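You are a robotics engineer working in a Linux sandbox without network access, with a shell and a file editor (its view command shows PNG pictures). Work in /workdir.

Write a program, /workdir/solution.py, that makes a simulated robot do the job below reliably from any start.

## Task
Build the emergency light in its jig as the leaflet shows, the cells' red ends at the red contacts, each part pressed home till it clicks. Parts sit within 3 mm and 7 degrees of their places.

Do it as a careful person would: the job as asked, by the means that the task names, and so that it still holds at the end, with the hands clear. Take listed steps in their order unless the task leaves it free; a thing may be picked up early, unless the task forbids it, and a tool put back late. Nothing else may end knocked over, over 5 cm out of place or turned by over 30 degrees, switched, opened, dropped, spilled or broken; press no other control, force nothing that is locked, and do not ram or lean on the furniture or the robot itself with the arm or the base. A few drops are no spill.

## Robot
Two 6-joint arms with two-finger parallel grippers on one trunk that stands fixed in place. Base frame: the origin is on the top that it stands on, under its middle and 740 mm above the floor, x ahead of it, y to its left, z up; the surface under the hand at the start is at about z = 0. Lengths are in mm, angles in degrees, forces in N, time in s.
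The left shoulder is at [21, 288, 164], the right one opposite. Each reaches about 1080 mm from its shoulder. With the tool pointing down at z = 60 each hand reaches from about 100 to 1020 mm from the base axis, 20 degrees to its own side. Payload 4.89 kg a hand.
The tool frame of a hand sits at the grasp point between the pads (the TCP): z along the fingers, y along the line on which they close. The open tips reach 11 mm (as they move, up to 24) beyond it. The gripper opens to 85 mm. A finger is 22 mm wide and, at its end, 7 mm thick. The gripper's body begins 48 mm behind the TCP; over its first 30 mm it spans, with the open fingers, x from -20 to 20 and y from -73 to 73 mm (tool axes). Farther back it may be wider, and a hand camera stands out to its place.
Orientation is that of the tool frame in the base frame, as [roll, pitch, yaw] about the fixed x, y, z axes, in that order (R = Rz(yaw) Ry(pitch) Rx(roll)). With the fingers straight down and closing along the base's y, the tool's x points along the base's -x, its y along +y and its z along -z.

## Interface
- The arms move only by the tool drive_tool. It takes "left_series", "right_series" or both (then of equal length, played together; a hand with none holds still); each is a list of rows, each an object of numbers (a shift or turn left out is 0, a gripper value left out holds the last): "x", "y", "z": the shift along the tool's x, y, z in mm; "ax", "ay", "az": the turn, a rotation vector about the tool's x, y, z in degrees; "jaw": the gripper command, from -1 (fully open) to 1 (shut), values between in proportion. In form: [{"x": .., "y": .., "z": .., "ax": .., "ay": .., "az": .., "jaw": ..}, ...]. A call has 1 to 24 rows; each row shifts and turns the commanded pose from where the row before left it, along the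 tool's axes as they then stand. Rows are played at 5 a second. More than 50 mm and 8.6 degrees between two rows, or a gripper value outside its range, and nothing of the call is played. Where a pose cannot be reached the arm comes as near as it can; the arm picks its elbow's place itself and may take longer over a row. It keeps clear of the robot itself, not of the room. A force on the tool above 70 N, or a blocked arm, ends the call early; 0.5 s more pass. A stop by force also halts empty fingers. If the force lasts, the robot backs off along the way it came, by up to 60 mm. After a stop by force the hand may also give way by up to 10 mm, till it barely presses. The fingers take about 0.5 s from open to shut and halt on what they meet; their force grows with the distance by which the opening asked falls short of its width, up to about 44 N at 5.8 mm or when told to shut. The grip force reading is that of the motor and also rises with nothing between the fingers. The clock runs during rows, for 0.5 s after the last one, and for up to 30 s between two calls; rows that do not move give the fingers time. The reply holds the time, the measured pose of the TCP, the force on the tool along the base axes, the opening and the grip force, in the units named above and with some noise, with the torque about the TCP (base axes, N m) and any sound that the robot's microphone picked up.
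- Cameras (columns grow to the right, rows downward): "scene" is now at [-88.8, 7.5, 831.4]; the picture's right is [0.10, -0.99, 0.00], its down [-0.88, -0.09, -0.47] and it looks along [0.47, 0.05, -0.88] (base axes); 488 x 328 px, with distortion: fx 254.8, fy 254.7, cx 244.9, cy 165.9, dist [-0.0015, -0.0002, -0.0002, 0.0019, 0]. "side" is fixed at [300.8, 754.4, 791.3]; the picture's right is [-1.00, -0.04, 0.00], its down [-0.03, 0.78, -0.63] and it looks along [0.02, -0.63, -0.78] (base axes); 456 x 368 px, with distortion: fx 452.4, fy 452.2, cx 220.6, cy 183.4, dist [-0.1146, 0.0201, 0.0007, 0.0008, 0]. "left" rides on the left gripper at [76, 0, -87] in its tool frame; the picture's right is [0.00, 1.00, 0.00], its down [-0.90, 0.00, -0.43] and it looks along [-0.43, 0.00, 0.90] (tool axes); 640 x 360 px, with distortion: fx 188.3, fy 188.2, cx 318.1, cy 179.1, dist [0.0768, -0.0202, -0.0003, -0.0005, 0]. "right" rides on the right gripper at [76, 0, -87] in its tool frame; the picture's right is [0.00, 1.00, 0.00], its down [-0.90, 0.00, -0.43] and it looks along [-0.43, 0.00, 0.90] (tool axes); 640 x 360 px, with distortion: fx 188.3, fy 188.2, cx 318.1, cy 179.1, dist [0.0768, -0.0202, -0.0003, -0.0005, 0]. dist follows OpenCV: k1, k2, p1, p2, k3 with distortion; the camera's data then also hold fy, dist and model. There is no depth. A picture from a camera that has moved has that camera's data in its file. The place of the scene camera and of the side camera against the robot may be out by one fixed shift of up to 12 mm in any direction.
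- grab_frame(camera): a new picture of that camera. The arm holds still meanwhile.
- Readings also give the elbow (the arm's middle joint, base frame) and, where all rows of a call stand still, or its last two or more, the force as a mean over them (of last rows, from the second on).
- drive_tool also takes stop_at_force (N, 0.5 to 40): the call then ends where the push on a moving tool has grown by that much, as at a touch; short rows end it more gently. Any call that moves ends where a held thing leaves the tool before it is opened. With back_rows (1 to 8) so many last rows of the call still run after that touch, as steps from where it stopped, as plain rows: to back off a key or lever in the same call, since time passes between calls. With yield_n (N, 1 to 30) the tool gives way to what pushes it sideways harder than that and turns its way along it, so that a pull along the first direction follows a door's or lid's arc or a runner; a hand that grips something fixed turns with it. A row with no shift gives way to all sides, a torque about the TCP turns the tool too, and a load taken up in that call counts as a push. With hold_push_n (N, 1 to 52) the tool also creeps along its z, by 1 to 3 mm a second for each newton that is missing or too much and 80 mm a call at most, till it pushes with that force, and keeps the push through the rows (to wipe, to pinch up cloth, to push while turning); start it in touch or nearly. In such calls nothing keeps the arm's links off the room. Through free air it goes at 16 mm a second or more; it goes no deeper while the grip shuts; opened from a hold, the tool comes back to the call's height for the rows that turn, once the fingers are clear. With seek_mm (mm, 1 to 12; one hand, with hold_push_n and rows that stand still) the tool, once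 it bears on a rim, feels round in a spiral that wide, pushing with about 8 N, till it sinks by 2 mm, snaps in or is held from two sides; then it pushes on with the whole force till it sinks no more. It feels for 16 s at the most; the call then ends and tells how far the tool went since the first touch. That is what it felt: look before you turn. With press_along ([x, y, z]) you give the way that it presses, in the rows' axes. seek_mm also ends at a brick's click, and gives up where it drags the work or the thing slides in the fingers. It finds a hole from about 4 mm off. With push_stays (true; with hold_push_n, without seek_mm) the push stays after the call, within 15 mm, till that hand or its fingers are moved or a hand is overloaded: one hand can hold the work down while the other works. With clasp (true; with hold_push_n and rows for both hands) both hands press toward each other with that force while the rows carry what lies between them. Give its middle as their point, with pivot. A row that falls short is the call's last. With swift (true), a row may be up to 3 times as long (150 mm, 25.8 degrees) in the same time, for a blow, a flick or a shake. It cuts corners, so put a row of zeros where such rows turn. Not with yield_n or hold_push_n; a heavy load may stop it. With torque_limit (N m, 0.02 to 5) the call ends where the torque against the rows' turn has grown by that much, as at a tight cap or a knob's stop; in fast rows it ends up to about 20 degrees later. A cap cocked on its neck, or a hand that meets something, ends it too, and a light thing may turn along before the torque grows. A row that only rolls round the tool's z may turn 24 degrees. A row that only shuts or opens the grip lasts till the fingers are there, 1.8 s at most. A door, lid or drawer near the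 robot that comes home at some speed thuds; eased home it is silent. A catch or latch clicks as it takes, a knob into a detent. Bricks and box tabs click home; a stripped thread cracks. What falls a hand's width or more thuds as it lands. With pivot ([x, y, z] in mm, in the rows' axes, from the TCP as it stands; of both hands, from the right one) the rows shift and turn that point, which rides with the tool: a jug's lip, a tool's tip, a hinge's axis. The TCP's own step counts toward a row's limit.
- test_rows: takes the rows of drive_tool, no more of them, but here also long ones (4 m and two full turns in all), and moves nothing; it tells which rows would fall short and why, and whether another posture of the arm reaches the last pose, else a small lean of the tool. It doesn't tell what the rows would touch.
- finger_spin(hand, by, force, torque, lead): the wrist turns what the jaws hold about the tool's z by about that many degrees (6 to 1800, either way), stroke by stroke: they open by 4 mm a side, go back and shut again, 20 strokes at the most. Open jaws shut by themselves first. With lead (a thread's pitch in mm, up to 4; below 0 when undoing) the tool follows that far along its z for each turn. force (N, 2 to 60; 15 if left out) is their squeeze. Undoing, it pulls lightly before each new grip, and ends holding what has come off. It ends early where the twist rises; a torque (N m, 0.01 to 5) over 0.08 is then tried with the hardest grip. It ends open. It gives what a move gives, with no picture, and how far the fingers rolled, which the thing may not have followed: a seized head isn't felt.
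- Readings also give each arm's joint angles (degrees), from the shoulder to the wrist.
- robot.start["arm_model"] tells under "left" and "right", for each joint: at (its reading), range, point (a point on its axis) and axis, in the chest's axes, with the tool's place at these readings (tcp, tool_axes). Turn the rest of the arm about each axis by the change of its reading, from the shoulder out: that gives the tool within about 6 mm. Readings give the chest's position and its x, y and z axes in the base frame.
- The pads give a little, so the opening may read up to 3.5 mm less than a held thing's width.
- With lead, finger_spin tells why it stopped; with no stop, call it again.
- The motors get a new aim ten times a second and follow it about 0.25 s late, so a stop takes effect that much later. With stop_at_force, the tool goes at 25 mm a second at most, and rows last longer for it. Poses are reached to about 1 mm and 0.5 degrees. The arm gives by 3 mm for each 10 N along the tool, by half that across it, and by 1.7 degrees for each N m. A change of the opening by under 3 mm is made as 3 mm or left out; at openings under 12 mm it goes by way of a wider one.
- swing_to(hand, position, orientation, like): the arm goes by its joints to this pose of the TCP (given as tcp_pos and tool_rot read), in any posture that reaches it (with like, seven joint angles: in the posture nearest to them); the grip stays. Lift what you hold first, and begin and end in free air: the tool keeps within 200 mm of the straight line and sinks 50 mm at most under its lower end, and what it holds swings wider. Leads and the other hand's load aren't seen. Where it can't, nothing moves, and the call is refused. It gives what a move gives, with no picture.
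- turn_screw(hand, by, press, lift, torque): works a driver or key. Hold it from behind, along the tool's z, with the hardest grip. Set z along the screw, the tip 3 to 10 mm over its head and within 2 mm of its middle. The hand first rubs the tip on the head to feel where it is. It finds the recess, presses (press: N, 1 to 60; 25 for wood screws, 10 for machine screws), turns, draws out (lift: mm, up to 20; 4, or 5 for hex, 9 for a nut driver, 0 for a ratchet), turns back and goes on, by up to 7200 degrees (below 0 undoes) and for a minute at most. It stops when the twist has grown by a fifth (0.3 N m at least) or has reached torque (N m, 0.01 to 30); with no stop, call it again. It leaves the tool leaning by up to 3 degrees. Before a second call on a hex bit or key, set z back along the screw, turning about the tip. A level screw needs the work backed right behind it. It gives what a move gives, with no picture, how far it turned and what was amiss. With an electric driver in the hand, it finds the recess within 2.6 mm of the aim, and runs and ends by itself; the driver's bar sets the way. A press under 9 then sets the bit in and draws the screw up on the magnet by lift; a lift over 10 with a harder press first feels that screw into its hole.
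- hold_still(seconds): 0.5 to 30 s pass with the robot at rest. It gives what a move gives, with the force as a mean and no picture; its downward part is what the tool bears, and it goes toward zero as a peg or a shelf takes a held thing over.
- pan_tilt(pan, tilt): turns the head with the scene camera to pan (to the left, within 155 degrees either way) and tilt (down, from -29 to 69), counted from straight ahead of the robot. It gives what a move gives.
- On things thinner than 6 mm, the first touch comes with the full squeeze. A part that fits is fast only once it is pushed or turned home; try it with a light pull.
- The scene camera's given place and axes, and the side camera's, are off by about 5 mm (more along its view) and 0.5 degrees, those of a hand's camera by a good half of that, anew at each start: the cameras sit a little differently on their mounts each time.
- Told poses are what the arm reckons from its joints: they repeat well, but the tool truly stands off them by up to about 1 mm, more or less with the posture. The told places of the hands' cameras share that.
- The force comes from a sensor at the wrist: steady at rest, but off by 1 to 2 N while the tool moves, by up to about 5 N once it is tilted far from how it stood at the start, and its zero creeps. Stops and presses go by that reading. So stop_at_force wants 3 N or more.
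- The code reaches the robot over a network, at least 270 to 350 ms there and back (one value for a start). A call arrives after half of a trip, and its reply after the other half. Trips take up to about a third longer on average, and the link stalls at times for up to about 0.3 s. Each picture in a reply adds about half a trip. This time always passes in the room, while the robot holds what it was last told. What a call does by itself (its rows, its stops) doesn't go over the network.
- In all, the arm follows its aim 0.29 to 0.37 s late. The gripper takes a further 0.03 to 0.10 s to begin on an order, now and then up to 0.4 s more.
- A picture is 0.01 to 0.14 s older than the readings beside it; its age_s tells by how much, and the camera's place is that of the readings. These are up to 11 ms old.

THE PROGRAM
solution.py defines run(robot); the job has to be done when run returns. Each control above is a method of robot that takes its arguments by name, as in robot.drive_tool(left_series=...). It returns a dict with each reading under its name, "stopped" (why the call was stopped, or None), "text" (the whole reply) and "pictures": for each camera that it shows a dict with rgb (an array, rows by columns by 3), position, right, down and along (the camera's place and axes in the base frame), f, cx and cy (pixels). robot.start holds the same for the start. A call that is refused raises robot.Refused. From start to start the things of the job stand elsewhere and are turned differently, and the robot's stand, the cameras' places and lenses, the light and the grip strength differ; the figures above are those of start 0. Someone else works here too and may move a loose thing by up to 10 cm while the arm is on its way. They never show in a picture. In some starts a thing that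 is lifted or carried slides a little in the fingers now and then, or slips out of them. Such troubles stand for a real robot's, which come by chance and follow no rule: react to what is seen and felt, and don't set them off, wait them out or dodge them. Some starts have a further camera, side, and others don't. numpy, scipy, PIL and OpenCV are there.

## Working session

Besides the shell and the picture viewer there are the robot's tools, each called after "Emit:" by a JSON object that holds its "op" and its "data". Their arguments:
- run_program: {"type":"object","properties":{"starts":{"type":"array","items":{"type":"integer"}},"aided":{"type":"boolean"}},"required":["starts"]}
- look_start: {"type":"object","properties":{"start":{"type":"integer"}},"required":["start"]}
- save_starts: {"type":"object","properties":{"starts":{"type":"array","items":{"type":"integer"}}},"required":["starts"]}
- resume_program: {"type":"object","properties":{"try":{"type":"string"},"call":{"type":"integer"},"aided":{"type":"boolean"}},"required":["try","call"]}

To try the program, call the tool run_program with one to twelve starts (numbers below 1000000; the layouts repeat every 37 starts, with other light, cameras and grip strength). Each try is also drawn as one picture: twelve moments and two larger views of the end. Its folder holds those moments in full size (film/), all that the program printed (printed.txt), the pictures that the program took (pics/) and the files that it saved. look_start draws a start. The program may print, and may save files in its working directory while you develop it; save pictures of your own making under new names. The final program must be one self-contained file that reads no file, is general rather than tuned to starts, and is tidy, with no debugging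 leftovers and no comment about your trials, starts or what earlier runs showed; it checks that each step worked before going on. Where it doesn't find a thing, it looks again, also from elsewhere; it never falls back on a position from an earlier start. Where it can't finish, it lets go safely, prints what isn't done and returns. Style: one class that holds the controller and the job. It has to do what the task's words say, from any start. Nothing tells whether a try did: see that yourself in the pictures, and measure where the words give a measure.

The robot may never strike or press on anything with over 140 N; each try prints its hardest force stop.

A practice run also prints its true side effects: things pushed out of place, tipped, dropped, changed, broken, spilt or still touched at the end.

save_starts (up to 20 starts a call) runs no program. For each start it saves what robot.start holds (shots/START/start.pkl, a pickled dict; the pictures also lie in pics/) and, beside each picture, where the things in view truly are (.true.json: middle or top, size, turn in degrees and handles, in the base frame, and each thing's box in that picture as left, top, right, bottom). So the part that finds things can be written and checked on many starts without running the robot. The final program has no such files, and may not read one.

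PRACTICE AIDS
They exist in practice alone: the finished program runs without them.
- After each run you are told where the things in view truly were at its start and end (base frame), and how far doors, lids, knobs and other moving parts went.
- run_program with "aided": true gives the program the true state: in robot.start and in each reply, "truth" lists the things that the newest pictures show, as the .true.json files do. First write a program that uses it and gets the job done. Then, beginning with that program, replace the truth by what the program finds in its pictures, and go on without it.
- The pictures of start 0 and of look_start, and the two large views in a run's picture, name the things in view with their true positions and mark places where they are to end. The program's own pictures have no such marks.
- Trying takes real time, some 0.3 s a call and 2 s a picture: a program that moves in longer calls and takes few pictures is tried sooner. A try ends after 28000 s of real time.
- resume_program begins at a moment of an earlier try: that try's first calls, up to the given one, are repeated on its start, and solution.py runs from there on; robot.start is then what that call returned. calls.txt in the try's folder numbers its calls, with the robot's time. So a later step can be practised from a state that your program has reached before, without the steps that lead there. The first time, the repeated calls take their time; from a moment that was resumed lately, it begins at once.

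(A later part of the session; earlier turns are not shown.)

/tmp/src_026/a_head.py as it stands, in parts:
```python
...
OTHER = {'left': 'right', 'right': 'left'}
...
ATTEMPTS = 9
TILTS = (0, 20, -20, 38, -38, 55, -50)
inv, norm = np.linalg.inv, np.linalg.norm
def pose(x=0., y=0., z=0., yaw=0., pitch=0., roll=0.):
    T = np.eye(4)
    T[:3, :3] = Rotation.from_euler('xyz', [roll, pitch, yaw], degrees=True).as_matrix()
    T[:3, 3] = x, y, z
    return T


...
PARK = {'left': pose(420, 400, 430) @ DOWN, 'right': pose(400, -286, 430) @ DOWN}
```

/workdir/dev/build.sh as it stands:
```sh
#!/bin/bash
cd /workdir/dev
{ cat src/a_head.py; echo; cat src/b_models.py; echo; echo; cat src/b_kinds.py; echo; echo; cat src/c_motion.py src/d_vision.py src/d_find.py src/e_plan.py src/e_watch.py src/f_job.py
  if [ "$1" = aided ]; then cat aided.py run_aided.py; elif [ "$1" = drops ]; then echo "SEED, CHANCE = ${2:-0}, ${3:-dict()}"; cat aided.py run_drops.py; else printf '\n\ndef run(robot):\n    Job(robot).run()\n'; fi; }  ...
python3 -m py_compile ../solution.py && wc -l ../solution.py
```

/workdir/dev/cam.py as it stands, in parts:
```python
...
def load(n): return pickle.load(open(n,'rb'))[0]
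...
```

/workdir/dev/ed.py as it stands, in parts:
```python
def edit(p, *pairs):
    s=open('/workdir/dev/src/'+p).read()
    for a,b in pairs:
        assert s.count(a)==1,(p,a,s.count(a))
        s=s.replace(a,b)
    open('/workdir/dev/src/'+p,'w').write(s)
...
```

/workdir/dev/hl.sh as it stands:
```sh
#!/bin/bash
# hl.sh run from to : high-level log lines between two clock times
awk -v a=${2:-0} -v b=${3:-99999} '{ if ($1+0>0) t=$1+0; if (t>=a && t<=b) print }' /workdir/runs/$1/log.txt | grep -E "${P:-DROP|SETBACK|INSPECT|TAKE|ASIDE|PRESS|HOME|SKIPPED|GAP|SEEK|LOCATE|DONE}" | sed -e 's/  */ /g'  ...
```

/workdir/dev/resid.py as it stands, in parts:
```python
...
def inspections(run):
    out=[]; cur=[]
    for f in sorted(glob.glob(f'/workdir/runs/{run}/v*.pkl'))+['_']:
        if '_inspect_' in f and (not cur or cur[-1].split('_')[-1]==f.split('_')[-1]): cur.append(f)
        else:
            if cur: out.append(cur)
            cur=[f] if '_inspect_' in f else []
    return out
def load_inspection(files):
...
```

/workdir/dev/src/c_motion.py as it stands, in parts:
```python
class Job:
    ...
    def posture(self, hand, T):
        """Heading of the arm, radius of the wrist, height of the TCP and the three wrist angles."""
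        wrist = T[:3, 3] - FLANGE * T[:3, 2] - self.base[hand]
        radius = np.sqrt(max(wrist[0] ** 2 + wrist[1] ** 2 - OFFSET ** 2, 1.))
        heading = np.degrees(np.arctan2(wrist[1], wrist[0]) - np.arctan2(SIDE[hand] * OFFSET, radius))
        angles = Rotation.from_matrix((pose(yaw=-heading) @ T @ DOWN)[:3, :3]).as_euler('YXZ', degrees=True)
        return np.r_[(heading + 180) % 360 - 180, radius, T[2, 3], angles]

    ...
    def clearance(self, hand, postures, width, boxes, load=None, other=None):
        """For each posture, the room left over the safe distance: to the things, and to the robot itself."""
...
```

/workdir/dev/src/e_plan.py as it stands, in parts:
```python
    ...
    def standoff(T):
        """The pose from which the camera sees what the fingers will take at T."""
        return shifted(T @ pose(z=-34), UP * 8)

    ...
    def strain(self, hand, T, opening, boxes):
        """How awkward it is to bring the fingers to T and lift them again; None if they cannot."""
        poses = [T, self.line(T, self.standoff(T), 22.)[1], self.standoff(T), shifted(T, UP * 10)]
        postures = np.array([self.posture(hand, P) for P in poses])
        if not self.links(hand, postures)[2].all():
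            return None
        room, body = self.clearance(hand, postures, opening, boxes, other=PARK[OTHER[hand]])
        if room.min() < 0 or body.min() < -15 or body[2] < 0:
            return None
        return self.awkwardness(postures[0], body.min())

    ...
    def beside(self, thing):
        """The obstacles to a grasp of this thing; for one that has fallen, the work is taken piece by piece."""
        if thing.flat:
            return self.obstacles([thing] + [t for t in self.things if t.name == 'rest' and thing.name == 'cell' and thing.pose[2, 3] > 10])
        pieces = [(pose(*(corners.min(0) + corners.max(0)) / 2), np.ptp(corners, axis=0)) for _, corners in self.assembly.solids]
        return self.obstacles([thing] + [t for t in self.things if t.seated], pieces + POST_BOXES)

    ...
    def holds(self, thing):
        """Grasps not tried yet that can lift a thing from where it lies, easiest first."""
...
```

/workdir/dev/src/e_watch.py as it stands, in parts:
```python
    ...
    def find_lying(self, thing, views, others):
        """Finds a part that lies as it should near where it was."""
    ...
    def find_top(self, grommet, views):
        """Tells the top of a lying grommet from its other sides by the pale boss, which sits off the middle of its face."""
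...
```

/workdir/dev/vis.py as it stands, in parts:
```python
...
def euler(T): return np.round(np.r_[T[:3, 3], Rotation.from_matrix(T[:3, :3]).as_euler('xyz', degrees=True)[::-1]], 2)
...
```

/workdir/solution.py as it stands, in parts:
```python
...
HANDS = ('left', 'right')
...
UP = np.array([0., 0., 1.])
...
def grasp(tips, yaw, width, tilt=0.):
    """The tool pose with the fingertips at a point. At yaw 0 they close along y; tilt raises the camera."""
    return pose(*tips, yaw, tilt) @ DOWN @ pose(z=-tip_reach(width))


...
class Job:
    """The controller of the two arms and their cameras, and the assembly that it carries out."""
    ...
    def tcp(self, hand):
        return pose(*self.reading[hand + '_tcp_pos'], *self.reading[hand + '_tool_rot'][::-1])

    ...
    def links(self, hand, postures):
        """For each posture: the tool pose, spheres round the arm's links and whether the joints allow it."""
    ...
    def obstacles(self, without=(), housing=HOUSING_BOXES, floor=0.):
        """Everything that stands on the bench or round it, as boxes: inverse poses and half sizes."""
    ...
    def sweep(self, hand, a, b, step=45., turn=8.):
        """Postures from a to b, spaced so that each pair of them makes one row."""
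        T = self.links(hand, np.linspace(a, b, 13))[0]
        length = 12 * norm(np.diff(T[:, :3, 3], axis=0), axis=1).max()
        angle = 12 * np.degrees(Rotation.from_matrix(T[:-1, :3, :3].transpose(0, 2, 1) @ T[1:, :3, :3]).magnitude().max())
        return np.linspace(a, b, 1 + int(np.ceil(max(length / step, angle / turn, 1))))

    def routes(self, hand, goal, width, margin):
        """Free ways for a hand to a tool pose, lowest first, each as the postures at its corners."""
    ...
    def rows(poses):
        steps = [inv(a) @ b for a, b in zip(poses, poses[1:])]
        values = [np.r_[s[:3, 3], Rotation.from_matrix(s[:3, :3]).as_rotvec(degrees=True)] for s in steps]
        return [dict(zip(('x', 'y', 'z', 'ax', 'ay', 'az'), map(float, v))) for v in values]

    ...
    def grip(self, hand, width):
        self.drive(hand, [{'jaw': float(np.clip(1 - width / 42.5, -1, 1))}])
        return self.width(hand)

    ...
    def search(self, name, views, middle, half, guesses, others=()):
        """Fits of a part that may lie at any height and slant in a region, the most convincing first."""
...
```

View /workdir/pics/a.png

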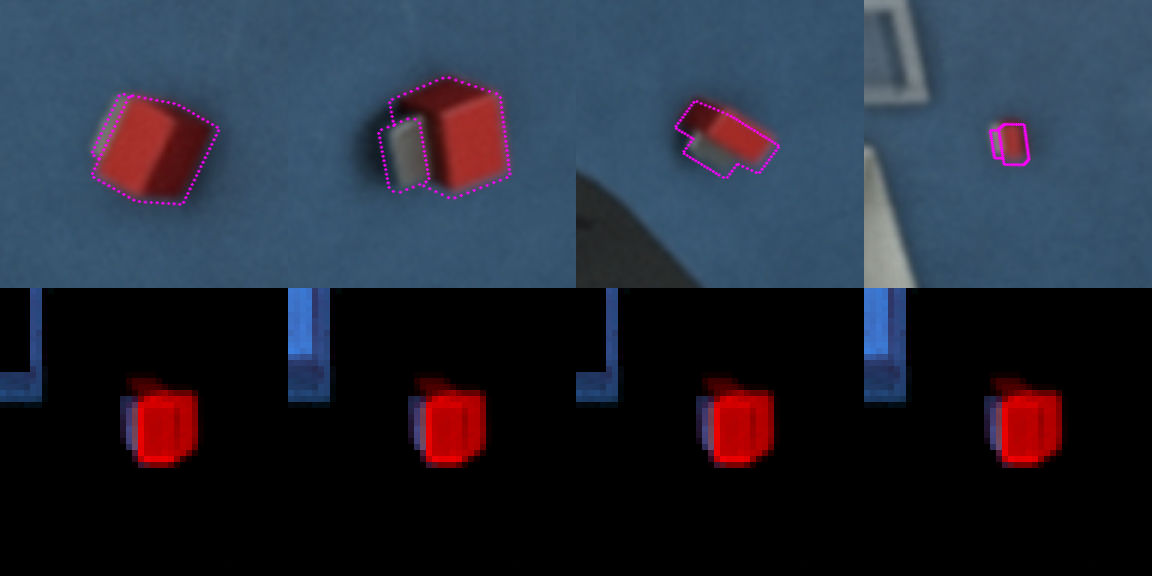

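```bash
cd /workdir/dev; export OMP_NUM_THREADS=1; P="SETBACK|INSPECT|TAKE|HOME|LOCATE" ./hl.sh 027_start19 100 420 | head -50; P="SETBACK|INSPECT|TAKE|HOME|LOCATE|STOCK" W=330 ./hl.sh 027_start24 310 560; grep -n "test_rows" /workdir/runs/027_start19/calls.txt | sed -n 20,24p | cut -c1-300
```

```text
 125.5 HOME grommet True
 128.9 INSPECT grommet [ 0.4 -0.7 -0. ] 0.1 tilt 90 sup 0.95 len 169 flat [148. 366. 6.] mytilt 90
 128.9 TAKE grommet ('left', 5, 55, 3) False 200 False
 128.9 TAKE grommet ('left', 0, 55, 3) False 215 False
 128.9 TAKE grommet ('left', 0, 38, 3) False 258 False
 128.9 TAKE grommet ('left', -9, -38, 3) False 266 False
 128.9 TAKE grommet ('left', -4, -38, 3) False 270 False
 128.9 TAKE grommet ('left', 0, 0) True 125 False
 128.9 TAKE grommet ('left', 5, 55, 5) False 171 False
 128.9 TAKE grommet ('left', 5, 55, 6) False 176 False
 128.9 TAKE grommet ('left', 5, 55, 4) False 179 False
 128.9 TAKE grommet ('left', 0, 55, 5) False 186 False
 128.9 TAKE grommet ('left', 0, 55, 6) False 191 False
 128.9 TAKE grommet ('left', 5, 55, 9) False 191 False
 128.9 TAKE grommet ('left', 0, 55, 4) False 192 False
 128.9 TAKE grommet ('left', -4, -38, 5) False 213 False
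 128.9 TAKE grommet ('left', 5, 55, 8) False 208 False
 160.5 TAKE grommet ('right', -4, -38, 5) False 215 False
 160.5 TAKE grommet ('left', -4, -38, 6) False 216 False
 160.5 TAKE grommet ('right', -4, -38, 6) False 218 False
 160.5 TAKE grommet ('left', 0, 55, 9) False 215 False
 160.5 TAKE grommet ('left', -4, -38, 7) False 221 False
 160.5 TAKE grommet ('right', -4, -38, 4) False 222 False
 160.5 TAKE grommet ('left', 0, 38, 5) False 223 False
 160.5 TAKE grommet ('right', -4, -38, 7) False 223 False
 160.5 TAKE grommet ('left', -4, -38, 4) False 223 False
 160.5 TAKE grommet ('left', 0, 55, 8) False 219 False
 160.5 TAKE grommet ('left', -9, -38, 5) False 227 False
 160.5 TAKE grommet ('left', 0, 38, 6) False 230 False
 160.5 TAKE grommet ('left', 0, 38, 4) False 232 False
 160.5 TAKE grommet ('left', -9, -38, 6) False 234 False
 160.5 TAKE grommet ('left', -9, -38, 4) False 236 False
 SETBACK no hand can take the grommet
 256.4 INSPECT grommet [ 0.2 -0.4 -0. ] -0.1 tilt 90 sup 0.74 len 407 flat [148. 367. 6.] mytilt 90
 256.4 TAKE grommet ('left', 5, 55, 3) False 202 False
 256.4 TAKE grommet ('left', 0, 55, 3) False 217 False
 256.4 TAKE grommet ('left', 0, 38, 3) False 261 False
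 256.4 TAKE grommet ('left', -9, -38, 3) False 269 False
 256.4 TAKE grommet ('left', -4, -38, 3) False 271 False
 256.4 TAKE grommet ('left', 0, 0) True 126 False
 256.4 TAKE grommet ('left', 5, 55, 5) False 172 False
 256.4 TAKE grommet ('left', 5, 55, 6) False 177 False
 256.4 TAKE grommet ('left', 5, 55, 4) False 180 False
 256.4 TAKE grommet ('left', 0, 55, 5) False 188 False
 256.4 TAKE grommet ('left', 5, 55, 9) False 192 False
 256.4 TAKE grommet ('left', 0, 55, 6) False 193 False
 256.4 TAKE grommet ('left', 0, 55, 4) False 194 False
 256.4 TAKE grommet ('left', -4, -38, 5) False 214 False
 256.4 TAKE grommet ('left', 5, 55, 8) False 209 False
 292.1 TAKE grommet ('right', -4, -38, 5) False 216 False
 311.9 TAKE terminal ('right', 180, 0) True 35 True
 SETBACK the right hand was stopped on its way
 381.3 STOCK 10 True [('strip', [235, 15, 5]), ('cover', [473, 35, 17]), ('cell', [350, -299, 13]), ('cell', [479, -312, 7]), ('cell', [244, -364, 7]), ('terminal', [384, 89, 16]), ('dome', [151, -207, 7]), ('dome', [204, -430, 7]), ('rest', [355, -342, 6]), ('stand', [345, 250, 6]), ('cap', [292, -317, 6])]
 SETBACK the terminal is not where it was
 409.1 INSPECT terminal [106.8 94. -4. ] 28.6 tilt 90 sup 0.28 len 708 flat [384. 89. 16.] mytilt 89
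 466.5 STOCK 10 True [('strip', [235, 15, 5]), ('cover', [473, 35, 17]), ('cell', [350, -299, 13]), ('cell', [244, -364, 7]), ('cell', [479, -312, 7]), ('terminal', [278, -4, 20]), ('dome', [151, -207, 7]), ('dome', [204, -430, 7]), ('rest', [355, -342, 6]), ('stand', [345, 250, 6]), ('cap', [292, -317, 6])]
 551.9 STOCK 14 True [('strip', [235, 15, 5]), ('cover', [473, 35, 17]), ('cell', [350, -299, 13]), ('cell', [479, -312, 7]), ('cell', [244, -364, 7]), ('terminal', [278, -4, 20]), ('dome', [151, -207, 7]), ('dome', [204, -430, 7]), ('rest', [355, -342, 6]), ('stand', [345, 250, 6]), ('cap', [292, -317, 6])]
77:77 131.2 s test_rows
78:78 131.5 s test_rows
79:79 131.8 s test_rows
80:80 132.2 s test_rows
81:81 132.6 s test_rows
```

```bash
cd /workdir/dev; export OMP_NUM_THREADS=1; sed -n 68,78p /workdir/runs/027_start19/calls.txt | cut -c1-200; ls /workdir/runs/027_start19/v0[12]*; cat > /tmp/x.py <<'EOF'
exec(open('resid.py').read())
I=inspections('027_start19')
for k,f in enumerate(I[:4]): print(k,f)
j,views,thing,t=load_inspection(I[1] if len(I[1])<3 else I[0]); print(t, euler(thing.pose))
pickle.dump([(t.name,t.pose,t.seated) for t in j.things],open('/tmp/things19.pkl','wb'))
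EOF
python3 - < /tmp/x.py; ls /workdir/runs/027_start19/pics | head -30
```

```text
68 120.6 s drive_tool
69 122.2 s drive_tool
70 123.4 s drive_tool
71 125.5 s drive_tool
72 125.9 s grab_frame
73 126.8 s test_rows
74 128.9 s drive_tool
75 129.2 s grab_frame
76 129.9 s grab_frame
77 131.2 s test_rows
78 131.5 s test_rows
/workdir/runs/027_start19/v010_locate_grommet.pkl
/workdir/runs/027_start19/v011_sight_load_grommet.pkl
/workdir/runs/027_start19/v012_inspect_grommet.pkl
/workdir/runs/027_start19/v013_inspect_grommet.pkl
/workdir/runs/027_start19/v014_locate_grommet.pkl
/workdir/runs/027_start19/v015_sight_load_grommet.pkl
/workdir/runs/027_start19/v016_check_leaflet_grommet.pkl
/workdir/runs/027_start19/v017_inspect_grommet.pkl
/workdir/runs/027_start19/v018_inspect_grommet.pkl
/workdir/runs/027_start19/v019_overview_grommet.pkl
/workdir/runs/027_start19/v020_overview_grommet.pkl
/workdir/runs/027_start19/v021_survey_grommet.pkl
/workdir/runs/027_start19/v022_survey_grommet.pkl
/workdir/runs/027_start19/v023_survey_grommet.pkl
/workdir/runs/027_start19/v024_survey_grommet.pkl
/workdir/runs/027_start19/v025_look_round_grommet.pkl
/workdir/runs/027_start19/v026_look_round_grommet.pkl
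/workdir/runs/027_start19/v027_look_round_grommet.pkl
/workdir/runs/027_start19/v028_inspect_grommet.pkl
/workdir/runs/027_start19/v029_inspect_grommet.pkl
0 ['/workdir/runs/027_start19/v008_inspect_grommet.pkl', '/workdir/runs/027_start19/v009_inspect_grommet.pkl']
1 ['/workdir/runs/027_start19/v012_inspect_grommet.pkl', '/workdir/runs/027_start19/v013_inspect_grommet.pkl']
2 ['/workdir/runs/027_start19/v017_inspect_grommet.pkl', '/workdir/runs/027_start19/v018_inspect_grommet.pkl']
3 ['/workdir/runs/027_start19/v028_inspect_grommet.pkl', '/workdir/runs/027_start19/v029_inspect_grommet.pkl', '/workdir/runs/027_start19/v030_inspect_grommet.pkl', '/workdir/runs/027_start19/v031_inspect_grommet.pkl', '/workdir/runs/027_start19/v032_inspect_grommet.pkl']
{'name': 'cable grommet', 'centre': [290.0, 300.0, 6.0], 'size': [12.0, 20.0, 19.0], 'yaw': -30.0, 'tilt': 90, 'foot_top_z': [0.0, 12.0]} [289.91 300.     6.    60.25  -0.06  89.83]
000_left.json
000_left.png
000_right.json
000_right.png
000_scene.json
000_scene.png
000_side.json
000_side.png
008_left.json
008_left.png
009_right.json
009_right.png
013_left.json
013_left.png
019_right.json
019_right.png
022_right.json
022_right.png
028_left.json
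028_left.png
032_left.json
032_left.png
036_left.json
036_left.png
037_left.json
037_left.png
041_left.json
041_left.png
051_left.json
051_left.png
```

```bash
cd /workdir/dev; export OMP_NUM_THREADS=1; cat > /tmp/x.py <<'EOF'
exec(open('resid.py').read())
I=inspections('027_start19')
j,views,thing,t=load_inspection(I[2]); print(t, euler(thing.pose))
print([(t.name,t.pose[:2,3].round().tolist()) for t in j.things])
j.find_lying(thing,views,[x for x in j.things if x is not thing and not x.seated]); j.find_top(thing,views); print(euler(thing.pose))
pickle.dump(dict(things=[(t.name,t.pose,t.seated) for t in j.things],housing=j.housing,leaflet=j.leaflet,thing=thing.pose),open('/tmp/things19.pkl','wb'))
for h in j.holds(thing)[:12]:
    T=thing.pose@h.grip; P=j.posture(h.hand,T); print(h.hand,h.key,round(h.cost),P,j.clearance(h.hand,[P],h.opening,j.beside(thing),other=PARK[OTHER[h.hand]]))
print(j.base)
EOF
python3 - < /tmp/x.py; python3 -c "
import pickle; s=pickle.load(open('/workdir/shots/0/start.pkl','rb')); m=s['arm_model']['left']
for k,v in m.items(): print(k,v)"
```

```text
{'name': 'cable grommet', 'centre': [148.0, 367.0, 6.0], 'size': [12.0, 20.0, 19.0], 'yaw': 7.0, 'tilt': 90, 'foot_top_z': [0.0, 12.0]} [147.57 365.79   6.     6.36  -0.    90.  ]
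[('strip', [157.0, 118.0]), ('cover', [417.0, 9.0]), ('board', [391.0, 466.0]), ('cell', [277.0, -222.0]), ('cell', [403.0, -189.0]), ('cell', [468.0, -196.0]), ('terminal', [417.0, 294.0]), ('fuse', [376.0, 337.0]), ('dome', [195.0, -236.0]), ('dome', [165.0, -86.0]), ('rest', [278.0, -223.0]), ('stand', [295.0, 401.0]), ('grommet', [301.0, 230.0]), ('grommet', [148.0, 366.0]), ('cap', [383.0, -281.0])]
[148.45 366.29   6.    97.09   0.    90.  ]
left ('left', 5, 55, 3) 194 [ 21.45 264.69  24.45  54.14  11.72  -8.35] (array([3.15]), array([-11.58]))
left ('left', 0, 55, 3) 203 [-38.31 251.17  24.47  45.48  35.11 -29.49] (array([3.12]), array([-13.38]))
left ('left', -4, -38, 3) 245 [ 24.94 206.68  27.31  36.64  10.88 165.76] (array([3.63]), array([-12.15]))
left ('left', 0, 38, 3) 250 [-28.11 193.57  27.34  24.24  30.21 -48.17] (array([3.59]), array([-13.86]))
left ('left', -9, -38, 3) 253 [-28.11 193.57  27.34  24.24  30.21 131.83] (array([3.59]), array([-13.86]))
{'left': array([ 60.2, 420. , 164. ]), 'right': array([  60.2, -420. ,  164. ])}
at [16.27, 7.14, 0.0, 88.46, 95.6, 89.98, 16.29]
range [[-170.0, 170.0], [-95.0, 112.0], [0.0, 0.0], [2.0, 164.0], [-66.0, 273.0], [-170.0, 170.0], [-175.0, 175.0]]
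point [[60.0, 420.0, 0.0], [21.3, 287.5, 0.0], [21.3, 287.5, 0.0], [108.7, 398.5, 421.7], [483.2, 289.2, 383.5], [447.7, 167.3, 383.5], [543.7, 139.2, 283.5]]
axis [[0.0, 0.0, -1.0], [0.2802, 0.9599, 0.0], [0.0, 0.0, 0.0], [0.2802, 0.9599, 0.0], [-0.2802, -0.9599, 0.0], [0.9599, -0.2802, 0.0001], [0.0, 0.0003, 1.0]]
slides [False, False, False, False, False, False, False]
tcp [543.7, 139.2, 141.5]
tool_axes [[-1.0, -0.0004, 0.0], [-0.0004, 1.0, -0.0003], [0.0, -0.0003, -1.0]]
```

View /workdir/runs/027_start19/pics/000_side.png

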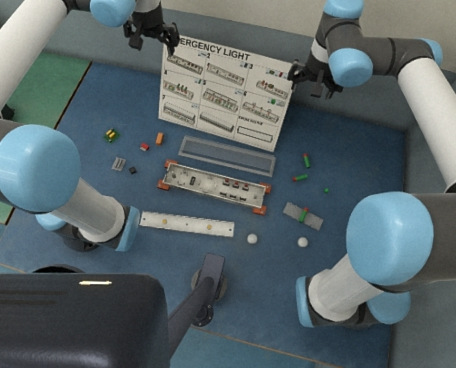

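```bash
cd /workdir/dev; ./build.sh; python3 - <<'EOF'
s=open('/workdir/solution.py').read()
s=s[:s.index('def run(robot):\n    Job')]
s+='''
def run(robot):
    import pickle
    robot.start['arm_model']=pickle.load(open('/workdir/shots/0/start.pkl','rb'))['arm_model'] if 'arm_model' not in robot.start else robot.start['arm_model']
    j=Job(robot); G=np.array([148.,367,2])
    print(euler(j.tcp('left')),euler(j.tcp('right')))
    seen=set()
    for hand in HANDS:
        for yaw in (7,97,187,277):
            out=[]
            for tilt in (0,20,38,55,-20,-38,-50):
                T=grasp(G,yaw,30,tilt); P=j.posture(hand,T)
                try: txt=robot.test_rows(**{hand+'_series':j.rows([j.tcp(hand),T])})['text']
                except robot.Refused as e: txt='REF '+str(e)
                print(hand,yaw,tilt,P.round(),txt[:420].replace('\\n',' '))
def euler(T): return np.round(np.r_[T[:3, 3], Rotation.from_matrix(T[:3, :3]).as_euler('xyz', degrees=True)[::-1]], 1)
'''
open('/workdir/solution.py','w').write(s)
EOF
```

```text
1518 ../solution.py
```

Emit:
{"op": "resume_program", "data": {"try": "027_start19", "call": 74}}

```text
start 19: the program ran to its end; ended at 147 s after 56 calls; force stops 0; side effects: none; picture: runs/028_start19/film.png
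truly, at the start (base frame, mm): white led strip middle [158.0, 118.0, 5.0], turned 98.0 degrees; green cell middle [403.0, -191.0, 7.0], turned 32.0 degrees; green cell middle [279.0, -224.0, 13.0], turned -103.0 degrees; green cell middle [471.0, -204.0, 7.0], turned -67.0 degrees; charger board middle [391.0, 467.0, 9.0], turned 155.0 degrees; red fuse middle [375.0, 337.0, 6.0], turned 163.0 degrees; terminal block middle [418.0, 296.0, 9.0], turned -84.0 degrees; cable grommet middle [284.0, 344.0, 6.0], turned -137.0 degrees; opal dome middle [166.0, -88.0, 7.0], turned 4.0 degrees; opal dome middle [196.0, -238.0, 7.0], turned 33.0 degrees; pilot cap middle [383.0, -284.0, 7.0], turned 65.0 degrees; clear cover middle [418.0, 58.0, 17.0], turned -89.0 degrees; emergency light leaflet middle [583.0, 115.0, 133.0], turned -93.0 degrees; cell rest middle [278.0, -225.0, 6.0], turned -103.0 degrees; fuse stand middle [295.0, 400.0, 6.0], turned -90.0 degrees; emergency light housing middle [300.0, 70.0, 21.0], turned -90.0 degrees
truly, at the end (base frame, mm): white led strip middle [158.0, 118.0, 5.0], turned 98.0 degrees; green cell middle [403.0, -191.0, 7.0], turned 32.0 degrees; green cell middle [279.0, -224.0, 13.0], turned -103.0 degrees; green cell middle [471.0, -204.0, 7.0], turned -67.0 degrees; charger board middle [391.0, 467.0, 9.0], turned 155.0 degrees; red fuse middle [375.0, 337.0, 6.0], turned 163.0 degrees; terminal block middle [418.0, 296.0, 9.0], turned -84.0 degrees; cable grommet middle [148.0, 367.0, 6.0], turned 7.0 degrees; cable grommet middle [300.0, 229.0, 15.0], turned -90.0 degrees; opal dome middle [166.0, -88.0, 7.0], turned 4.0 degrees; opal dome middle [196.0, -238.0, 7.0], turned 33.0 degrees; pilot cap middle [383.0,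 -284.0, 7.0], turned 65.0 degrees; clear cover middle [402.0, 6.0, 17.0], turned -89.0 degrees; fuse stand middle [295.0, 400.0, 6.0], turned -90.0 degrees; emergency light housing middle [300.0, 70.0, 21.0], turned -90.0 degrees; emergency light leaflet middle [583.0, 115.0, 133.0], turned -93.0 degrees
grees; no clear posture reaches the last pose from here)
right 187 55 [ 90. 759.  15. -11. -54. 103.] right hand would fall short: row 1 (row 1: joint 6 at its end (1 is at the shoulder); short by 254.0 mm and 55.0 degrees; no clear posture reaches the last pose from here)
right 187 -20 [ 68. 807.  24.  10.  17. 121.] right hand would fall short: row 1 (row 1: joint 6 at its end (1 is at the shoulder); short by 250.0 mm and 53.0 degrees; no clear posture reaches the last pose from here)
right 187 -38 [ 64. 834.  20.  23.  31. 130.] right hand would fall short: row 1 (row 1: joint 6 at its end (1 is at the shoulder); short by 222.0 mm and 48.0 degrees; no clear posture reaches the last pose from here)
right 187 -50 [ 61. 851.  17.  35.  39. 138.] right hand would fall short: row 1 (row 1: the arm would meet the other arm; short by 230.0 mm and 49.0 degrees; no clear posture reaches the last pose from here; it does with the tool turned by [11.0, 23.0, -16.0] degrees about the base axes)
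right 277 0 [  74.  780.   25.    0.    0. -157.] right hand would fall short: row 1 (row 1: the arm would meet the other arm; short by 216.0 mm and 23.0 degrees; no clear posture reaches the last pose from here)
right 277 20 [  71.  691.   24.  -18.    9. -155.] right hand would fall short: row 1 (row 1: the arm would meet the other arm; short by 176.0 mm and 19.0 degrees; no clear posture reaches the last pose from here)
right 277 38 [  68.  620.   20.  -34.   17. -156.] right hand would fall short: row 1 (row 1: the arm would meet the other arm; short by 142.0 mm and 16.0 degrees; no clear posture reaches the last pose from here)
right 277 55 [  65.  567.   15.  -51.   25. -161.] right hand would fall short: row 1 (row 1: the arm would meet the other arm; short by 109.0 mm and 13.0 degrees; no clear posture reaches the last pose from here)
right 277 -20 [  76.  870.   24.   19.   -7. -160.] right hand would fall short: row 1 (row 1: the arm would meet the other arm; short by 263.0 mm and 27.0 degrees; no clear posture reaches the last pose from here)
right 277 -38 [  78.  942.   20.   36.  -12. -165.] right hand would fall short: row 1 (row 1: the arm would meet the other arm; short by 295.0 mm and 32.0 degrees; no clear posture reaches the last pose from here)
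right 277 -50 [  79.  981.   17.   49.  -14. -168.] right hand would fall short: row 1 (row 1: the arm would meet the other arm; short by 312.0 mm and 35.0 degrees; no clear posture reaches the last pose from here)
```

```bash
cd /workdir/runs/028_start19; sed -e 's/hand would fall short: row 1 (row 1: //' -e 's/no clear posture reaches the last pose from here/NOPOST/' -e 's/ (1 is at the shoulder)//' -e 's/it does with the tool turned by/TURN/' -e 's/degrees about the base axes//' -e 's/  */ /g' printed.txt | cut -c1-230 | head -48
```

```text
[ 239.2 365.8 96.7 180. -35.1 -179.7] [ 4.005e+02 -2.864e+02 4.294e+02 -1.799e+02 -3.000e-01 -1.799e+02]
left 7 0 [ 58. 1. 25. -0. -0. -51.] left the arm would meet the robot's body; short by 80.0 mm and 24.0 degrees; NOPOST)
left 7 20 [ 34. 124. 24. 18. 9. -25.] left the arm would meet the robot's body; short by 63.0 mm and 10.0 degrees; NOPOST)
left 7 38 [ 25. 213. 20. 37. 11. -14.] left the arm would meet the robot's body; short by 35.0 mm and 2.0 degrees; NOPOST)
left 7 55 [ 21. 273. 15. 54. 12. -8.] every row is in reach
left 7 -20 [ -2. 1. 24. -20. 3. 9.] left the arm would meet the robot's body; short by 93.0 mm and 42.0 degrees; NOPOST)
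left 7 -38 [-46. 1. 20. -25. 29. 46.] left the arm would meet the robot's body; short by 103.0 mm and 58.0 degrees; NOPOST)
left 7 -50 [-69. 32. 17. -16. 48. 69.] left the arm would meet the robot's body; short by 110.0 mm and 70.0 degrees; NOPOST)
left 97 0 [58. 1. 25. -0. 0. 39.] left the arm would meet the robot's body; short by 87.0 mm and 76.0 degrees; NOPOST)
left 97 20 [115. 1. 24. 19. 6. -17.] left the arm would meet the robot's body; short by 87.0 mm and 72.0 degrees; NOPOST)
left 97 38 [148. 1. 20. 26. 28. -44.] left the arm would meet the robot's body; short by 87.0 mm and 70.0 degrees; NOPOST)
left 97 55 [120. 111. 15. 53. 19. -14.] left the arm would meet the robot's body; short by 86.0 mm and 67.0 degrees; NOPOST)
left 97 -20 [ -5. 111. 24. 4. 20. 103.] left the arm would meet the robot's body; short by 88.0 mm and 82.0 degrees; NOPOST)
left 97 -38 [-30. 200. 20. 25. 30. 133.] left the arm would meet the robot's body; short by 88.0 mm and 87.0 degrees; NOPOST)
left 97 -50 [-37. 244. 17. 40. 33. 147.] left the arm would meet the robot's body; short by 89.0 mm and 90.0 degrees; NOPOST; TURN [30.0, 4.0, 0.0] )
left 187 0 [ 58. 1. 25. 0. 0. 129.] left the arm would meet the robot's body; short by 59.0 mm and 89.0 degrees; NOPOST)
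left 187 20 [ -2. 1. 24. -20. 3. -171.] left the arm would meet the robot's body; short by 68.0 mm and 96.0 degrees; NOPOST)
left 187 38 [ -46. 1. 20. -25. 29. -134.] left the arm would meet the robot's body; short by 74.0 mm and 99.0 degrees; NOPOST)
left 187 55 [-85. 68. 15. 3. 55. -86.] left the arm would meet the robot's body; short by 79.0 mm and 100.0 degrees; NOPOST)
left 187 -20 [ 34. 124. 24. 18. 9. 155.] left the arm would meet the robot's body; short by 62.0 mm and 97.0 degrees; NOPOST)
left 187 -38 [ 25. 213. 20. 37. 11. 166.] left the arm would meet the robot's body; short by 68.0 mm and 109.0 degrees; NOPOST)
left 187 -50 [ 22. 258. 17. 49. 11. 170.] left the arm would meet the robot's body; short by 70.0 mm and 112.0 degrees; NOPOST; TURN [10.0, 1.0, -11.0] )
left 277 0 [ 58. 1. 25. 0. 0. -141.] left the arm would meet the robot's body; short by 70.0 mm and 54.0 degrees; NOPOST)
left 277 20 [ -5. 111. 24. 4. 20. -77.] left the arm would meet the robot's body; short by 40.0 mm and 29.0 degrees; NOPOST)
left 277 38 [-30. 200. 20. 25. 30. -47.] left the arm would meet the robot's body; short by 38.0 mm and 27.0 degrees; NOPOST)
left 277 55 [-40. 259. 15. 46. 34. -28.] left the arm would meet the robot's body; short by 37.0 mm and 26.0 degrees; NOPOST; TURN [15.0, 2.0, 0.0] )
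left 277 -20 [115. 1. 24. 19. 6. 163.] left the arm would meet the robot's body; short by 84.0 mm and 69.0 degrees; NOPOST)
left 277 -38 [148. 1. 20. 26. 28. 136.] left the arm would meet the robot's body; short by 93.0 mm and 81.0 degrees; NOPOST)
left 277 -50 [123. 90. 17. 47. 20. 163.] left the arm would meet the robot's body; short by 98.0 mm and 89.0 degrees; NOPOST)
right 7 0 [ 74. 780. 25. -0. -0. -67.] right the arm would meet the other arm; short by 205.0 mm and 2.0 degrees; NOPOST)
right 7 20 [ 68. 807. 24. 10. 17. -59.] right the arm would meet the other arm; short by 178.0 mm and 5.0 degrees; NOPOST)
right 7 38 [ 64. 834. 20. 23. 31. -50.] right the arm would meet the other arm; short by 134.0 mm and 7.0 degrees; NOPOST)
right 7 55 [ 61. 858. 15. 40. 41. -38.] right the arm would meet the other arm; short by 119.0 mm and 8.0 degrees; NOPOST; TURN [10.0, 23.0, -17.0] )
right 7 -20 [ 80. 764. 24. -6. -19. -72.] right the arm would meet the other arm; short by 213.0 mm and 6.0 degrees; NOPOST)
right 7 -38 [ 86. 759. 20. -9. -37. -76.] right the arm would meet the other arm; short by 237.0 mm and 11.0 degrees; NOPOST)
right 7 -50 [ 88. 759. 17. -10. -49. -77.] right the arm would meet the other arm; short by 249.0 mm and 16.0 degrees; NOPOST)
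right 97 0 [ 74. 780. 25. -0. 0. 23.] right the arm would meet the other arm; short by 219.0 mm and 26.0 degrees; NOPOST)
right 97 20 [ 76. 870. 24. 19. -7. 20.] right the arm would meet the other arm; short by 236.0 mm and 28.0 degrees; NOPOST)
right 97 38 [ 78. 942. 20. 36. -12. 15.] right the arm would meet the other arm; short by 286.0 mm and 35.0 degrees; NOPOST)
right 97 55 [ 79. 995. 15. 54. -15. 11.] right the arm would meet the other arm; short by 332.0 mm and 43.0 degrees; NOPOST)
right 97 -20 [ 71. 691. 24. -18. 9. 25.] right the arm would meet the other arm; short by 201.0 mm and 24.0 degrees; NOPOST)
right 97 -38 [ 68. 620. 20. -34. 17. 24.] right the arm would meet the other arm; short by 183.0 mm and 23.0 degrees; NOPOST)
right 97 -50 [ 66. 581. 17. -46. 23. 21.] right the arm would meet the other arm; short by 170.0 mm and 23.0 degrees; NOPOST; TURN [30.0, 4.0, 0.0] )
right 187 0 [ 74. 780. 25. 0. 0. 113.] right joint 6 at its end; short by 268.0 mm and 57.0 degrees; NOPOST)
right 187 20 [ 80. 764. 24. -6. -19. 108.] right joint 6 at its end; short by 276.0 mm and 59.0 degrees; NOPOST)
right 187 38 [ 86. 759. 20. -9. -37. 104.] right joint 6 at its end; short by 272.0 mm and 59.0 degrees; NOPOST)
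right 187 55 [ 90. 759. 15. -11. -54. 103.] right joint 6 at its end; short by 254.0 mm and 55.0 degrees; NOPOST)
right 187 -20 [ 68. 807. 24. 10. 17. 121.] right joint 6 at its end; short by 250.0 mm and 53.0 degrees; NOPOST)
```

```bash
cd /workdir/dev; ./build.sh; python3 - <<'EOF'
s=open('/workdir/solution.py').read()
s=s[:s.index('def run(robot):\n    Job')]
s+='''
def run(robot):
    import pickle,re
    j=Job(robot); hand='left'; B=j.base[hand]*(1,1,0); out=[]
    for w in (30,70):
        j.grip(hand,w)
        for tilt in (30,38,46,55,62,70,-38,-50,-62):
            for off in (-60,-30,0,30,60):
                a=-31; d=np.array([np.cos(np.radians(a)),np.sin(np.radians(a)),0])
                T=lambda r: grasp(B+d*r+UP*10,a+off+180*(tilt<0),w,tilt)
                if tilt<0 and abs(j.posture(hand,T(250))[5])>165: continue
                mid=j.links(hand,np.linspace(j.posture(hand,j.tcp(hand)),j.posture(hand,T(250)),5))[0]
                poses=[j.tcp(hand),*mid[1:],T(200),T(150),T(30)]
                txt=robot.test_rows(**{hand+'_series':j.rows(poses)})['text']
                m=re.search(r'row (\\d+): ([^;]*); short by ([\\d.]+) mm and ([\\d.]+)',txt)
                if not m: print(w,tilt,off,txt); continue
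                r={5:200,6:150,7:30}.get(int(m[1]),999)+float(m[3])
                P=j.posture(hand,T(r)); body=j.clearance(hand,[P],w,j.obstacles(),other=PARK['right'])[1][0]
                print(w,tilt,off,'r',r,m[4],m[2][-12:],P.round(),'mybody %.0f'%body); out.append((w,tilt,off,r,T(r),m[2]))
        if w==30 and 0: break
    pickle.dump(out,open('lim.pkl','wb'))
'''
open('/workdir/solution.py','w').write(s)
EOF
```

```text
1518 ../solution.py
```

Emit:
{"op": "resume_program", "data": {"try": "027_start19", "call": 74}}

```text
start 19: the program ran to its end; ended at 156 s after 76 calls; force stops 0; side effects: none; picture: runs/029_start19/film.png
truly, at the start (base frame, mm): white led strip middle [158.0, 118.0, 5.0], turned 98.0 degrees; green cell middle [403.0, -191.0, 7.0], turned 32.0 degrees; green cell middle [279.0, -224.0, 13.0], turned -103.0 degrees; green cell middle [471.0, -204.0, 7.0], turned -67.0 degrees; charger board middle [391.0, 467.0, 9.0], turned 155.0 degrees; red fuse middle [375.0, 337.0, 6.0], turned 163.0 degrees; terminal block middle [418.0, 296.0, 9.0], turned -84.0 degrees; cable grommet middle [284.0, 344.0, 6.0], turned -137.0 degrees; opal dome middle [166.0, -88.0, 7.0], turned 4.0 degrees; opal dome middle [196.0, -238.0, 7.0], turned 33.0 degrees; pilot cap middle [383.0, -284.0, 7.0], turned 65.0 degrees; clear cover middle [418.0, 58.0, 17.0], turned -89.0 degrees; emergency light leaflet middle [583.0, 115.0, 133.0], turned -93.0 degrees; cell rest middle [278.0, -225.0, 6.0], turned -103.0 degrees; fuse stand middle [295.0, 400.0, 6.0], turned -90.0 degrees; emergency light housing middle [300.0, 70.0, 21.0], turned -90.0 degrees
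truly, at the end (base frame, mm): white led strip middle [158.0, 118.0, 5.0], turned 98.0 degrees; green cell middle [403.0, -191.0, 7.0], turned 32.0 degrees; green cell middle [279.0, -224.0, 13.0], turned -103.0 degrees; green cell middle [471.0, -204.0, 7.0], turned -67.0 degrees; charger board middle [391.0, 467.0, 9.0], turned 155.0 degrees; red fuse middle [375.0, 337.0, 6.0], turned 163.0 degrees; terminal block middle [418.0, 296.0, 9.0], turned -84.0 degrees; cable grommet middle [148.0, 367.0, 6.0], turned 7.0 degrees; cable grommet middle [300.0, 229.0, 15.0], turned -90.0 degrees; opal dome middle [166.0, -88.0, 7.0], turned 4.0 degrees; opal dome middle [196.0, -238.0, 7.0], turned 33.0 degrees; pilot cap middle [383.0, -284.0, 7.0], turned 65.0 degrees; clear cover middle [402.0, 6.0, 17.0], turned -89.0 degrees; fuse stand middle [295.0, 400.0, 6.0], turned -90.0 degrees; emergency light housing middle [300.0, 70.0, 21.0], turned -90.0 degrees; emergency light leaflet middle [583.0, 115.0, 133.0], turned -93.0 degrees
0.0 robot's body [ 22. 241.  23.  30.  -4.   6.] mybody -6
70 38 -60 r 139.0 0.0 robot's body [-32. 220.  22.  22.  32. -53.] mybody 9
70 38 -30 r 114.0 0.0 robot's body [-18. 227.  22.  30.  25. -36.] mybody 1
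70 38 0 r 94.0 0.0 robot's body [  1. 214.  22.  34.  19. -26.] mybody -21
70 38 30 r 125.0 0.0 robot's body [ 15. 239.  22.  37.  10. -13.] mybody -13
70 38 60 r 170.0 0.0 robot's body [ 26. 251.  22.  38.  -2.   2.] mybody -7
70 46 -60 r 133.0 0.0 robot's body [-37. 242.  21.  32.  35. -43.] mybody 4
70 46 -30 r 110.0 0.0 robot's body [-22. 252.  21.  39.  27. -29.] mybody -2
70 46 0 r 90.0 0.0 robot's body [ -2. 240.  21.  42.  21. -21.] mybody -5
70 46 30 r 105.0 0.0 robot's body [ 17. 247.  21.  45.  13. -13.] mybody -9
70 46 60 r 150.0 0.0 robot's body [ 30. 258.  21.  46.   1.  -1.] mybody -5
70 55 -60 r 127.0 0.0 robot's body [-42. 264.  19.  43.  38. -33.] mybody -1
70 55 -30 r 104.0 0.0 robot's body [-25. 274.  19.  49.  29. -22.] mybody -6
70 55 0 r 84.0 0.0 robot's body [ -4. 263.  19.  52.  22. -16.] mybody -5
70 55 30 r 100.0 0.0 robot's body [ 16. 270.  19.  54.  14. -10.] mybody -10
70 55 60 r 126.0 0.0 robot's body [ 34. 263.  19.  55.   4.  -3.] mybody -5
70 62 -60 r 122.0 0.0 robot's body [-45. 276.  17.  53.  39. -26.] mybody -5
70 62 -30 r 98.0 0.0 robot's body [-27. 286.  17.  57.  30. -18.] mybody -10
70 62 0 r 79.0 0.0 robot's body [ -5. 275.  17.  59.  23. -13.] mybody -8
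70 62 30 r 94.0 0.0 robot's body [ 16. 282.  17.  61.  15.  -8.] mybody -14
70 62 60 r 123.0 0.0 robot's body [ 35. 277.  17.  62.   5.  -3.] mybody -4
70 70 -60 r 114.0 0.0 robot's body [-48. 285.  15.  63.  40. -18.] mybody -12
70 70 -30 r 85.0 0.0 robot's body [-28. 289.  15.  67.  30. -12.] mybody -21
70 70 0 r 69.0 0.0 robot's body [ -5. 281.  15.  68.  24.  -9.] mybody -16
70 70 30 r 84.0 0.0 robot's body [ 16. 288.  15.  69.  16.  -6.] mybody -22
70 70 60 r 117.0 0.0 robot's body [ 35. 287.  15.  70.   6.  -2.] mybody -9
70 -38 -60 r 139.0 0.0 robot's body [-32. 220.  22.  22.  32. 127.] mybody 9
70 -38 -30 r 114.0 0.0 robot's body [-18. 227.  22.  30.  25. 144.] mybody 1
70 -38 0 r 94.0 0.0 robot's body [  1. 214.  22.  34.  19. 154.] mybody 2
70 -50 -60 r 130.0 0.0 robot's body [-40. 252.  20.  37.  37. 141.] mybody 1
70 -50 -30 r 107.0 0.0 robot's body [-24. 263.  20.  43.  28. 154.] mybody -4
70 -62 -60 r 124.0 0.0 robot's body [-45. 278.  17.  53.  40. 154.] mybody -3
70 -62 -30 r 98.0 0.0 robot's body [-27. 286.  17.  57.  30. 162.] mybody -10
```

```bash
cd /workdir/runs/029_start19; sed -e 's/  */ /g' printed.txt | cut -c1-120
```

```text
30 30 -60 r 159.0 0.0 robot's body [-26. 214. 30. 14. 27. -62.] mybody 21
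30 30 -30 r 115.0 0.0 robot's body [-13. 198. 30. 21. 22. -44.] mybody -1
30 30 0 r 111.0 0.0 robot's body [ 2. 203. 30. 26. 16. -30.] mybody -22
30 30 30 r 148.0 0.0 robot's body [ 13. 236. 30. 29. 7. -12.] mybody -9
30 30 60 r 185.0 0.0 robot's body [ 23. 242. 30. 30. -3. 6.] mybody -7
30 38 -60 r 127.0 0.0 robot's body [-33. 213. 28. 22. 31. -52.] mybody 12
30 38 -30 r 108.0 0.0 robot's body [-18. 226. 28. 30. 25. -36.] mybody 1
30 38 0 r 96.0 0.0 robot's body [ 0. 222. 28. 34. 19. -25.] mybody -15
30 38 30 r 120.0 0.0 robot's body [ 16. 239. 28. 37. 10. -13.] mybody -13
30 38 60 r 166.0 0.0 robot's body [ 27. 252. 28. 38. -1. 2.] mybody -6
30 46 -60 r 123.0 0.0 robot's body [-39. 239. 26. 32. 35. -42.] mybody 10
30 46 -30 r 104.0 0.0 robot's body [-23. 252. 26. 39. 27. -29.] mybody -2
30 46 0 r 91.0 0.0 robot's body [ -3. 248. 26. 42. 20. -21.] mybody -6
30 46 30 r 94.0 0.0 robot's body [ 18. 241. 26. 44. 14. -14.] mybody -13
30 46 60 r 145.0 0.0 robot's body [ 31. 259. 26. 46. 1. -1.] mybody -4
30 55 -60 r 116.0 0.0 robot's body [-44. 260. 23. 44. 37. -32.] mybody 4
30 55 -30 r 99.0 0.0 robot's body [-26. 276. 23. 49. 28. -22.] mybody -6
30 55 0 r 86.0 0.0 robot's body [ -5. 272. 23. 52. 21. -16.] mybody -9
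30 55 30 r 89.0 0.0 robot's body [ 17. 266. 23. 54. 15. -11.] mybody -16
30 55 60 r 117.0 0.0 robot's body [ 36. 261. 23. 55. 6. -4.] mybody -7
30 62 -60 r 111.0 0.0 robot's body [-47. 274. 21. 53. 38. -25.] mybody -1
30 62 -30 r 93.0 0.0 robot's body [-28. 288. 21. 58. 29. -17.] mybody -11
30 62 0 r 80.0 0.0 robot's body [ -6. 284. 21. 60. 22. -12.] mybody -14
30 62 30 r 84.0 0.0 robot's body [ 17. 279. 21. 61. 16. -9.] mybody -20
30 62 60 r 110.0 0.0 robot's body [ 37. 273. 21. 62. 7. -4.] mybody -2
30 70 -60 r 106.0 0.0 robot's body [-49. 286. 18. 64. 39. -17.] mybody -5
30 70 -30 r 82.0 0.0 robot's body [-29. 294. 18. 67. 30. -12.] mybody -20
30 70 0 r 70.0 0.0 robot's body [ -6. 290. 18. 68. 23. -9.] mybody -22
30 70 30 r 76.0 0.0 robot's body [ 17. 288. 18. 69. 17. -6.] mybody -26
30 70 60 r 106.0 0.0 robot's body [ 37. 286. 18. 70. 8. -3.] mybody -5
30 -38 -60 r 127.0 0.0 robot's body [-33. 213. 28. 22. 31. 128.] mybody 12
30 -38 -30 r 108.0 0.0 robot's body [-18. 226. 28. 30. 25. 144.] mybody 1
30 -38 0 r 96.0 0.0 robot's body [ 0. 222. 28. 34. 19. 155.] mybody -2
30 -50 -60 r 120.0 0.0 robot's body [-41. 249. 25. 38. 36. 143.] mybody 7
30 -50 -30 r 101.0 0.0 robot's body [-24. 263. 25. 44. 27. 154.] mybody -5
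30 -62 -60 r 111.0 0.0 robot's body [-47. 274. 21. 53. 38. 155.] mybody -1
30 -62 -30 r 93.0 0.0 robot's body [-28. 288. 21. 58. 29. 163.] mybody -11
70 30 -60 r 168.0 0.0 robot's body [-25. 220. 23. 13. 27. -62.] mybody 22
70 30 -30 r 123.0 0.0 robot's body [-13. 203. 23. 21. 22. -44.] mybody 5
70 30 0 r 115.0 0.0 robot's body [ 2. 204. 23. 26. 16. -30.] mybody -21
70 30 30 r 150.0 0.0 robot's body [ 13. 234. 23. 29. 7. -12.] mybody -11
70 30 60 r 188.0 0.0 robot's body [ 22. 241. 23. 30. -4. 6.] mybody -6
70 38 -60 r 139.0 0.0 robot's body [-32. 220. 22. 22. 32. -53.] mybody 9
70 38 -30 r 114.0 0.0 robot's body [-18. 227. 22. 30. 25. -36.] mybody 1
70 38 0 r 94.0 0.0 robot's body [ 1. 214. 22. 34. 19. -26.] mybody -21
70 38 30 r 125.0 0.0 robot's body [ 15. 239. 22. 37. 10. -13.] mybody -13
70 38 60 r 170.0 0.0 robot's body [ 26. 251. 22. 38. -2. 2.] mybody -7
70 46 -60 r 133.0 0.0 robot's body [-37. 242. 21. 32. 35. -43.] mybody 4
70 46 -30 r 110.0 0.0 robot's body [-22. 252. 21. 39. 27. -29.] mybody -2
70 46 0 r 90.0 0.0 robot's body [ -2. 240. 21. 42. 21. -21.] mybody -5
70 46 30 r 105.0 0.0 robot's body [ 17. 247. 21. 45. 13. -13.] mybody -9
70 46 60 r 150.0 0.0 robot's body [ 30. 258. 21. 46. 1. -1.] mybody -5
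70 55 -60 r 127.0 0.0 robot's body [-42. 264. 19. 43. 38. -33.] mybody -1
70 55 -30 r 104.0 0.0 robot's body [-25. 274. 19. 49. 29. -22.] mybody -6
70 55 0 r 84.0 0.0 robot's body [ -4. 263. 19. 52. 22. -16.] mybody -5
70 55 30 r 100.0 0.0 robot's body [ 16. 270. 19. 54. 14. -10.] mybody -10
70 55 60 r 126.0 0.0 robot's body [ 34. 263. 19. 55. 4. -3.] mybody -5
70 62 -60 r 122.0 0.0 robot's body [-45. 276. 17. 53. 39. -26.] mybody -5
70 62 -30 r 98.0 0.0 robot's body [-27. 286. 17. 57. 30. -18.] mybody -10
70 62 0 r 79.0 0.0 robot's body [ -5. 275. 17. 59. 23. -13.] mybody -8
70 62 30 r 94.0 0.0 robot's body [ 16. 282. 17. 61. 15. -8.] mybody -14
70 62 60 r 123.0 0.0 robot's body [ 35. 277. 17. 62. 5. -3.] mybody -4
70 70 -60 r 114.0 0.0 robot's body [-48. 285. 15. 63. 40. -18.] mybody -12
70 70 -30 r 85.0 0.0 robot's body [-28. 289. 15. 67. 30. -12.] mybody -21
70 70 0 r 69.0 0.0 robot's body [ -5. 281. 15. 68. 24. -9.] mybody -16
70 70 30 r 84.0 0.0 robot's body [ 16. 288. 15. 69. 16. -6.] mybody -22
70 70 60 r 117.0 0.0 robot's body [ 35. 287. 15. 70. 6. -2.] mybody -9
70 -38 -60 r 139.0 0.0 robot's body [-32. 220. 22. 22. 32. 127.] mybody 9
70 -38 -30 r 114.0 0.0 robot's body [-18. 227. 22. 30. 25. 144.] mybody 1
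70 -38 0 r 94.0 0.0 robot's body [ 1. 214. 22. 34. 19. 154.] mybody 2
70 -50 -60 r 130.0 0.0 robot's body [-40. 252. 20. 37. 37. 141.] mybody 1
70 -50 -30 r 107.0 0.0 robot's body [-24. 263. 20. 43. 28. 154.] mybody -4
70 -62 -60 r 124.0 0.0 robot's body [-45. 278. 17. 53. 40. 154.] mybody -3
70 -62 -30 r 98.0 0.0 robot's body [-27. 286. 17. 57. 30. 162.] mybody -10
```

```bash
cd /workdir/dev; cat > /tmp/e.py <<'EOF'
exec(open('ed.py').read())
edit('a_head.py', ('TILTS = (0, 20, -20, 38, -38, 55, -50)','TILTS = (0, 20, -20, 38, -38, 52, -50, 62)'))
edit('e_plan.py', ('body.min() < -15 or','body.min() < -20 or'))
EOF
python3 - < /tmp/e.py; ./build.sh; python3 - <<'EOF'
s=open('/workdir/solution.py').read()
s=s[:s.index('def run(robot):\n    Job')]
s+='''
def run(robot):
    import pickle,re
    j=Job(robot); D=pickle.load(open('/tmp/things19.pkl','rb'))
    j.things=[Record(name=a,pose=b,seated=c,flat=True,failed=set(),attempts=0) for a,b,c in D['things']]; j.housing=D['housing']; j.leaflet=D['leaflet']
    thing=next(t for t in j.things if np.allclose(t.pose,D['thing'])); np.set_printoptions(precision=0,suppress=True)
    for h in j.holds(thing)[:8]:
        if h.hand!='left': continue
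        T=thing.pose@h.grip; goal=j.standoff(T); hand=h.hand
        print(h.key,round(h.cost),T[:3,3],j.clearance(hand,[j.posture(hand,P) for P in (T,goal)],h.opening,j.beside(thing),other=PARK['right'])[1])
        for corners in itertools.islice(j.routes(hand,goal,85,9),3):
            legs = [j.links(hand, j.sweep(hand, a, b))[0] for a, b in zip(corners, corners[1:]) if abs(a - b).max() > .3]
            poses=[j.tcp(hand), *(P for leg in legs for P in leg[1:]), goal, T]
            print('    ',len(poses),corners[-2],robot.test_rows(left_series=j.rows(poses[:25]))['text'][:130])
'''
open('/workdir/solution.py','w').write(s)
EOF
```

```text
1518 ../solution.py
```

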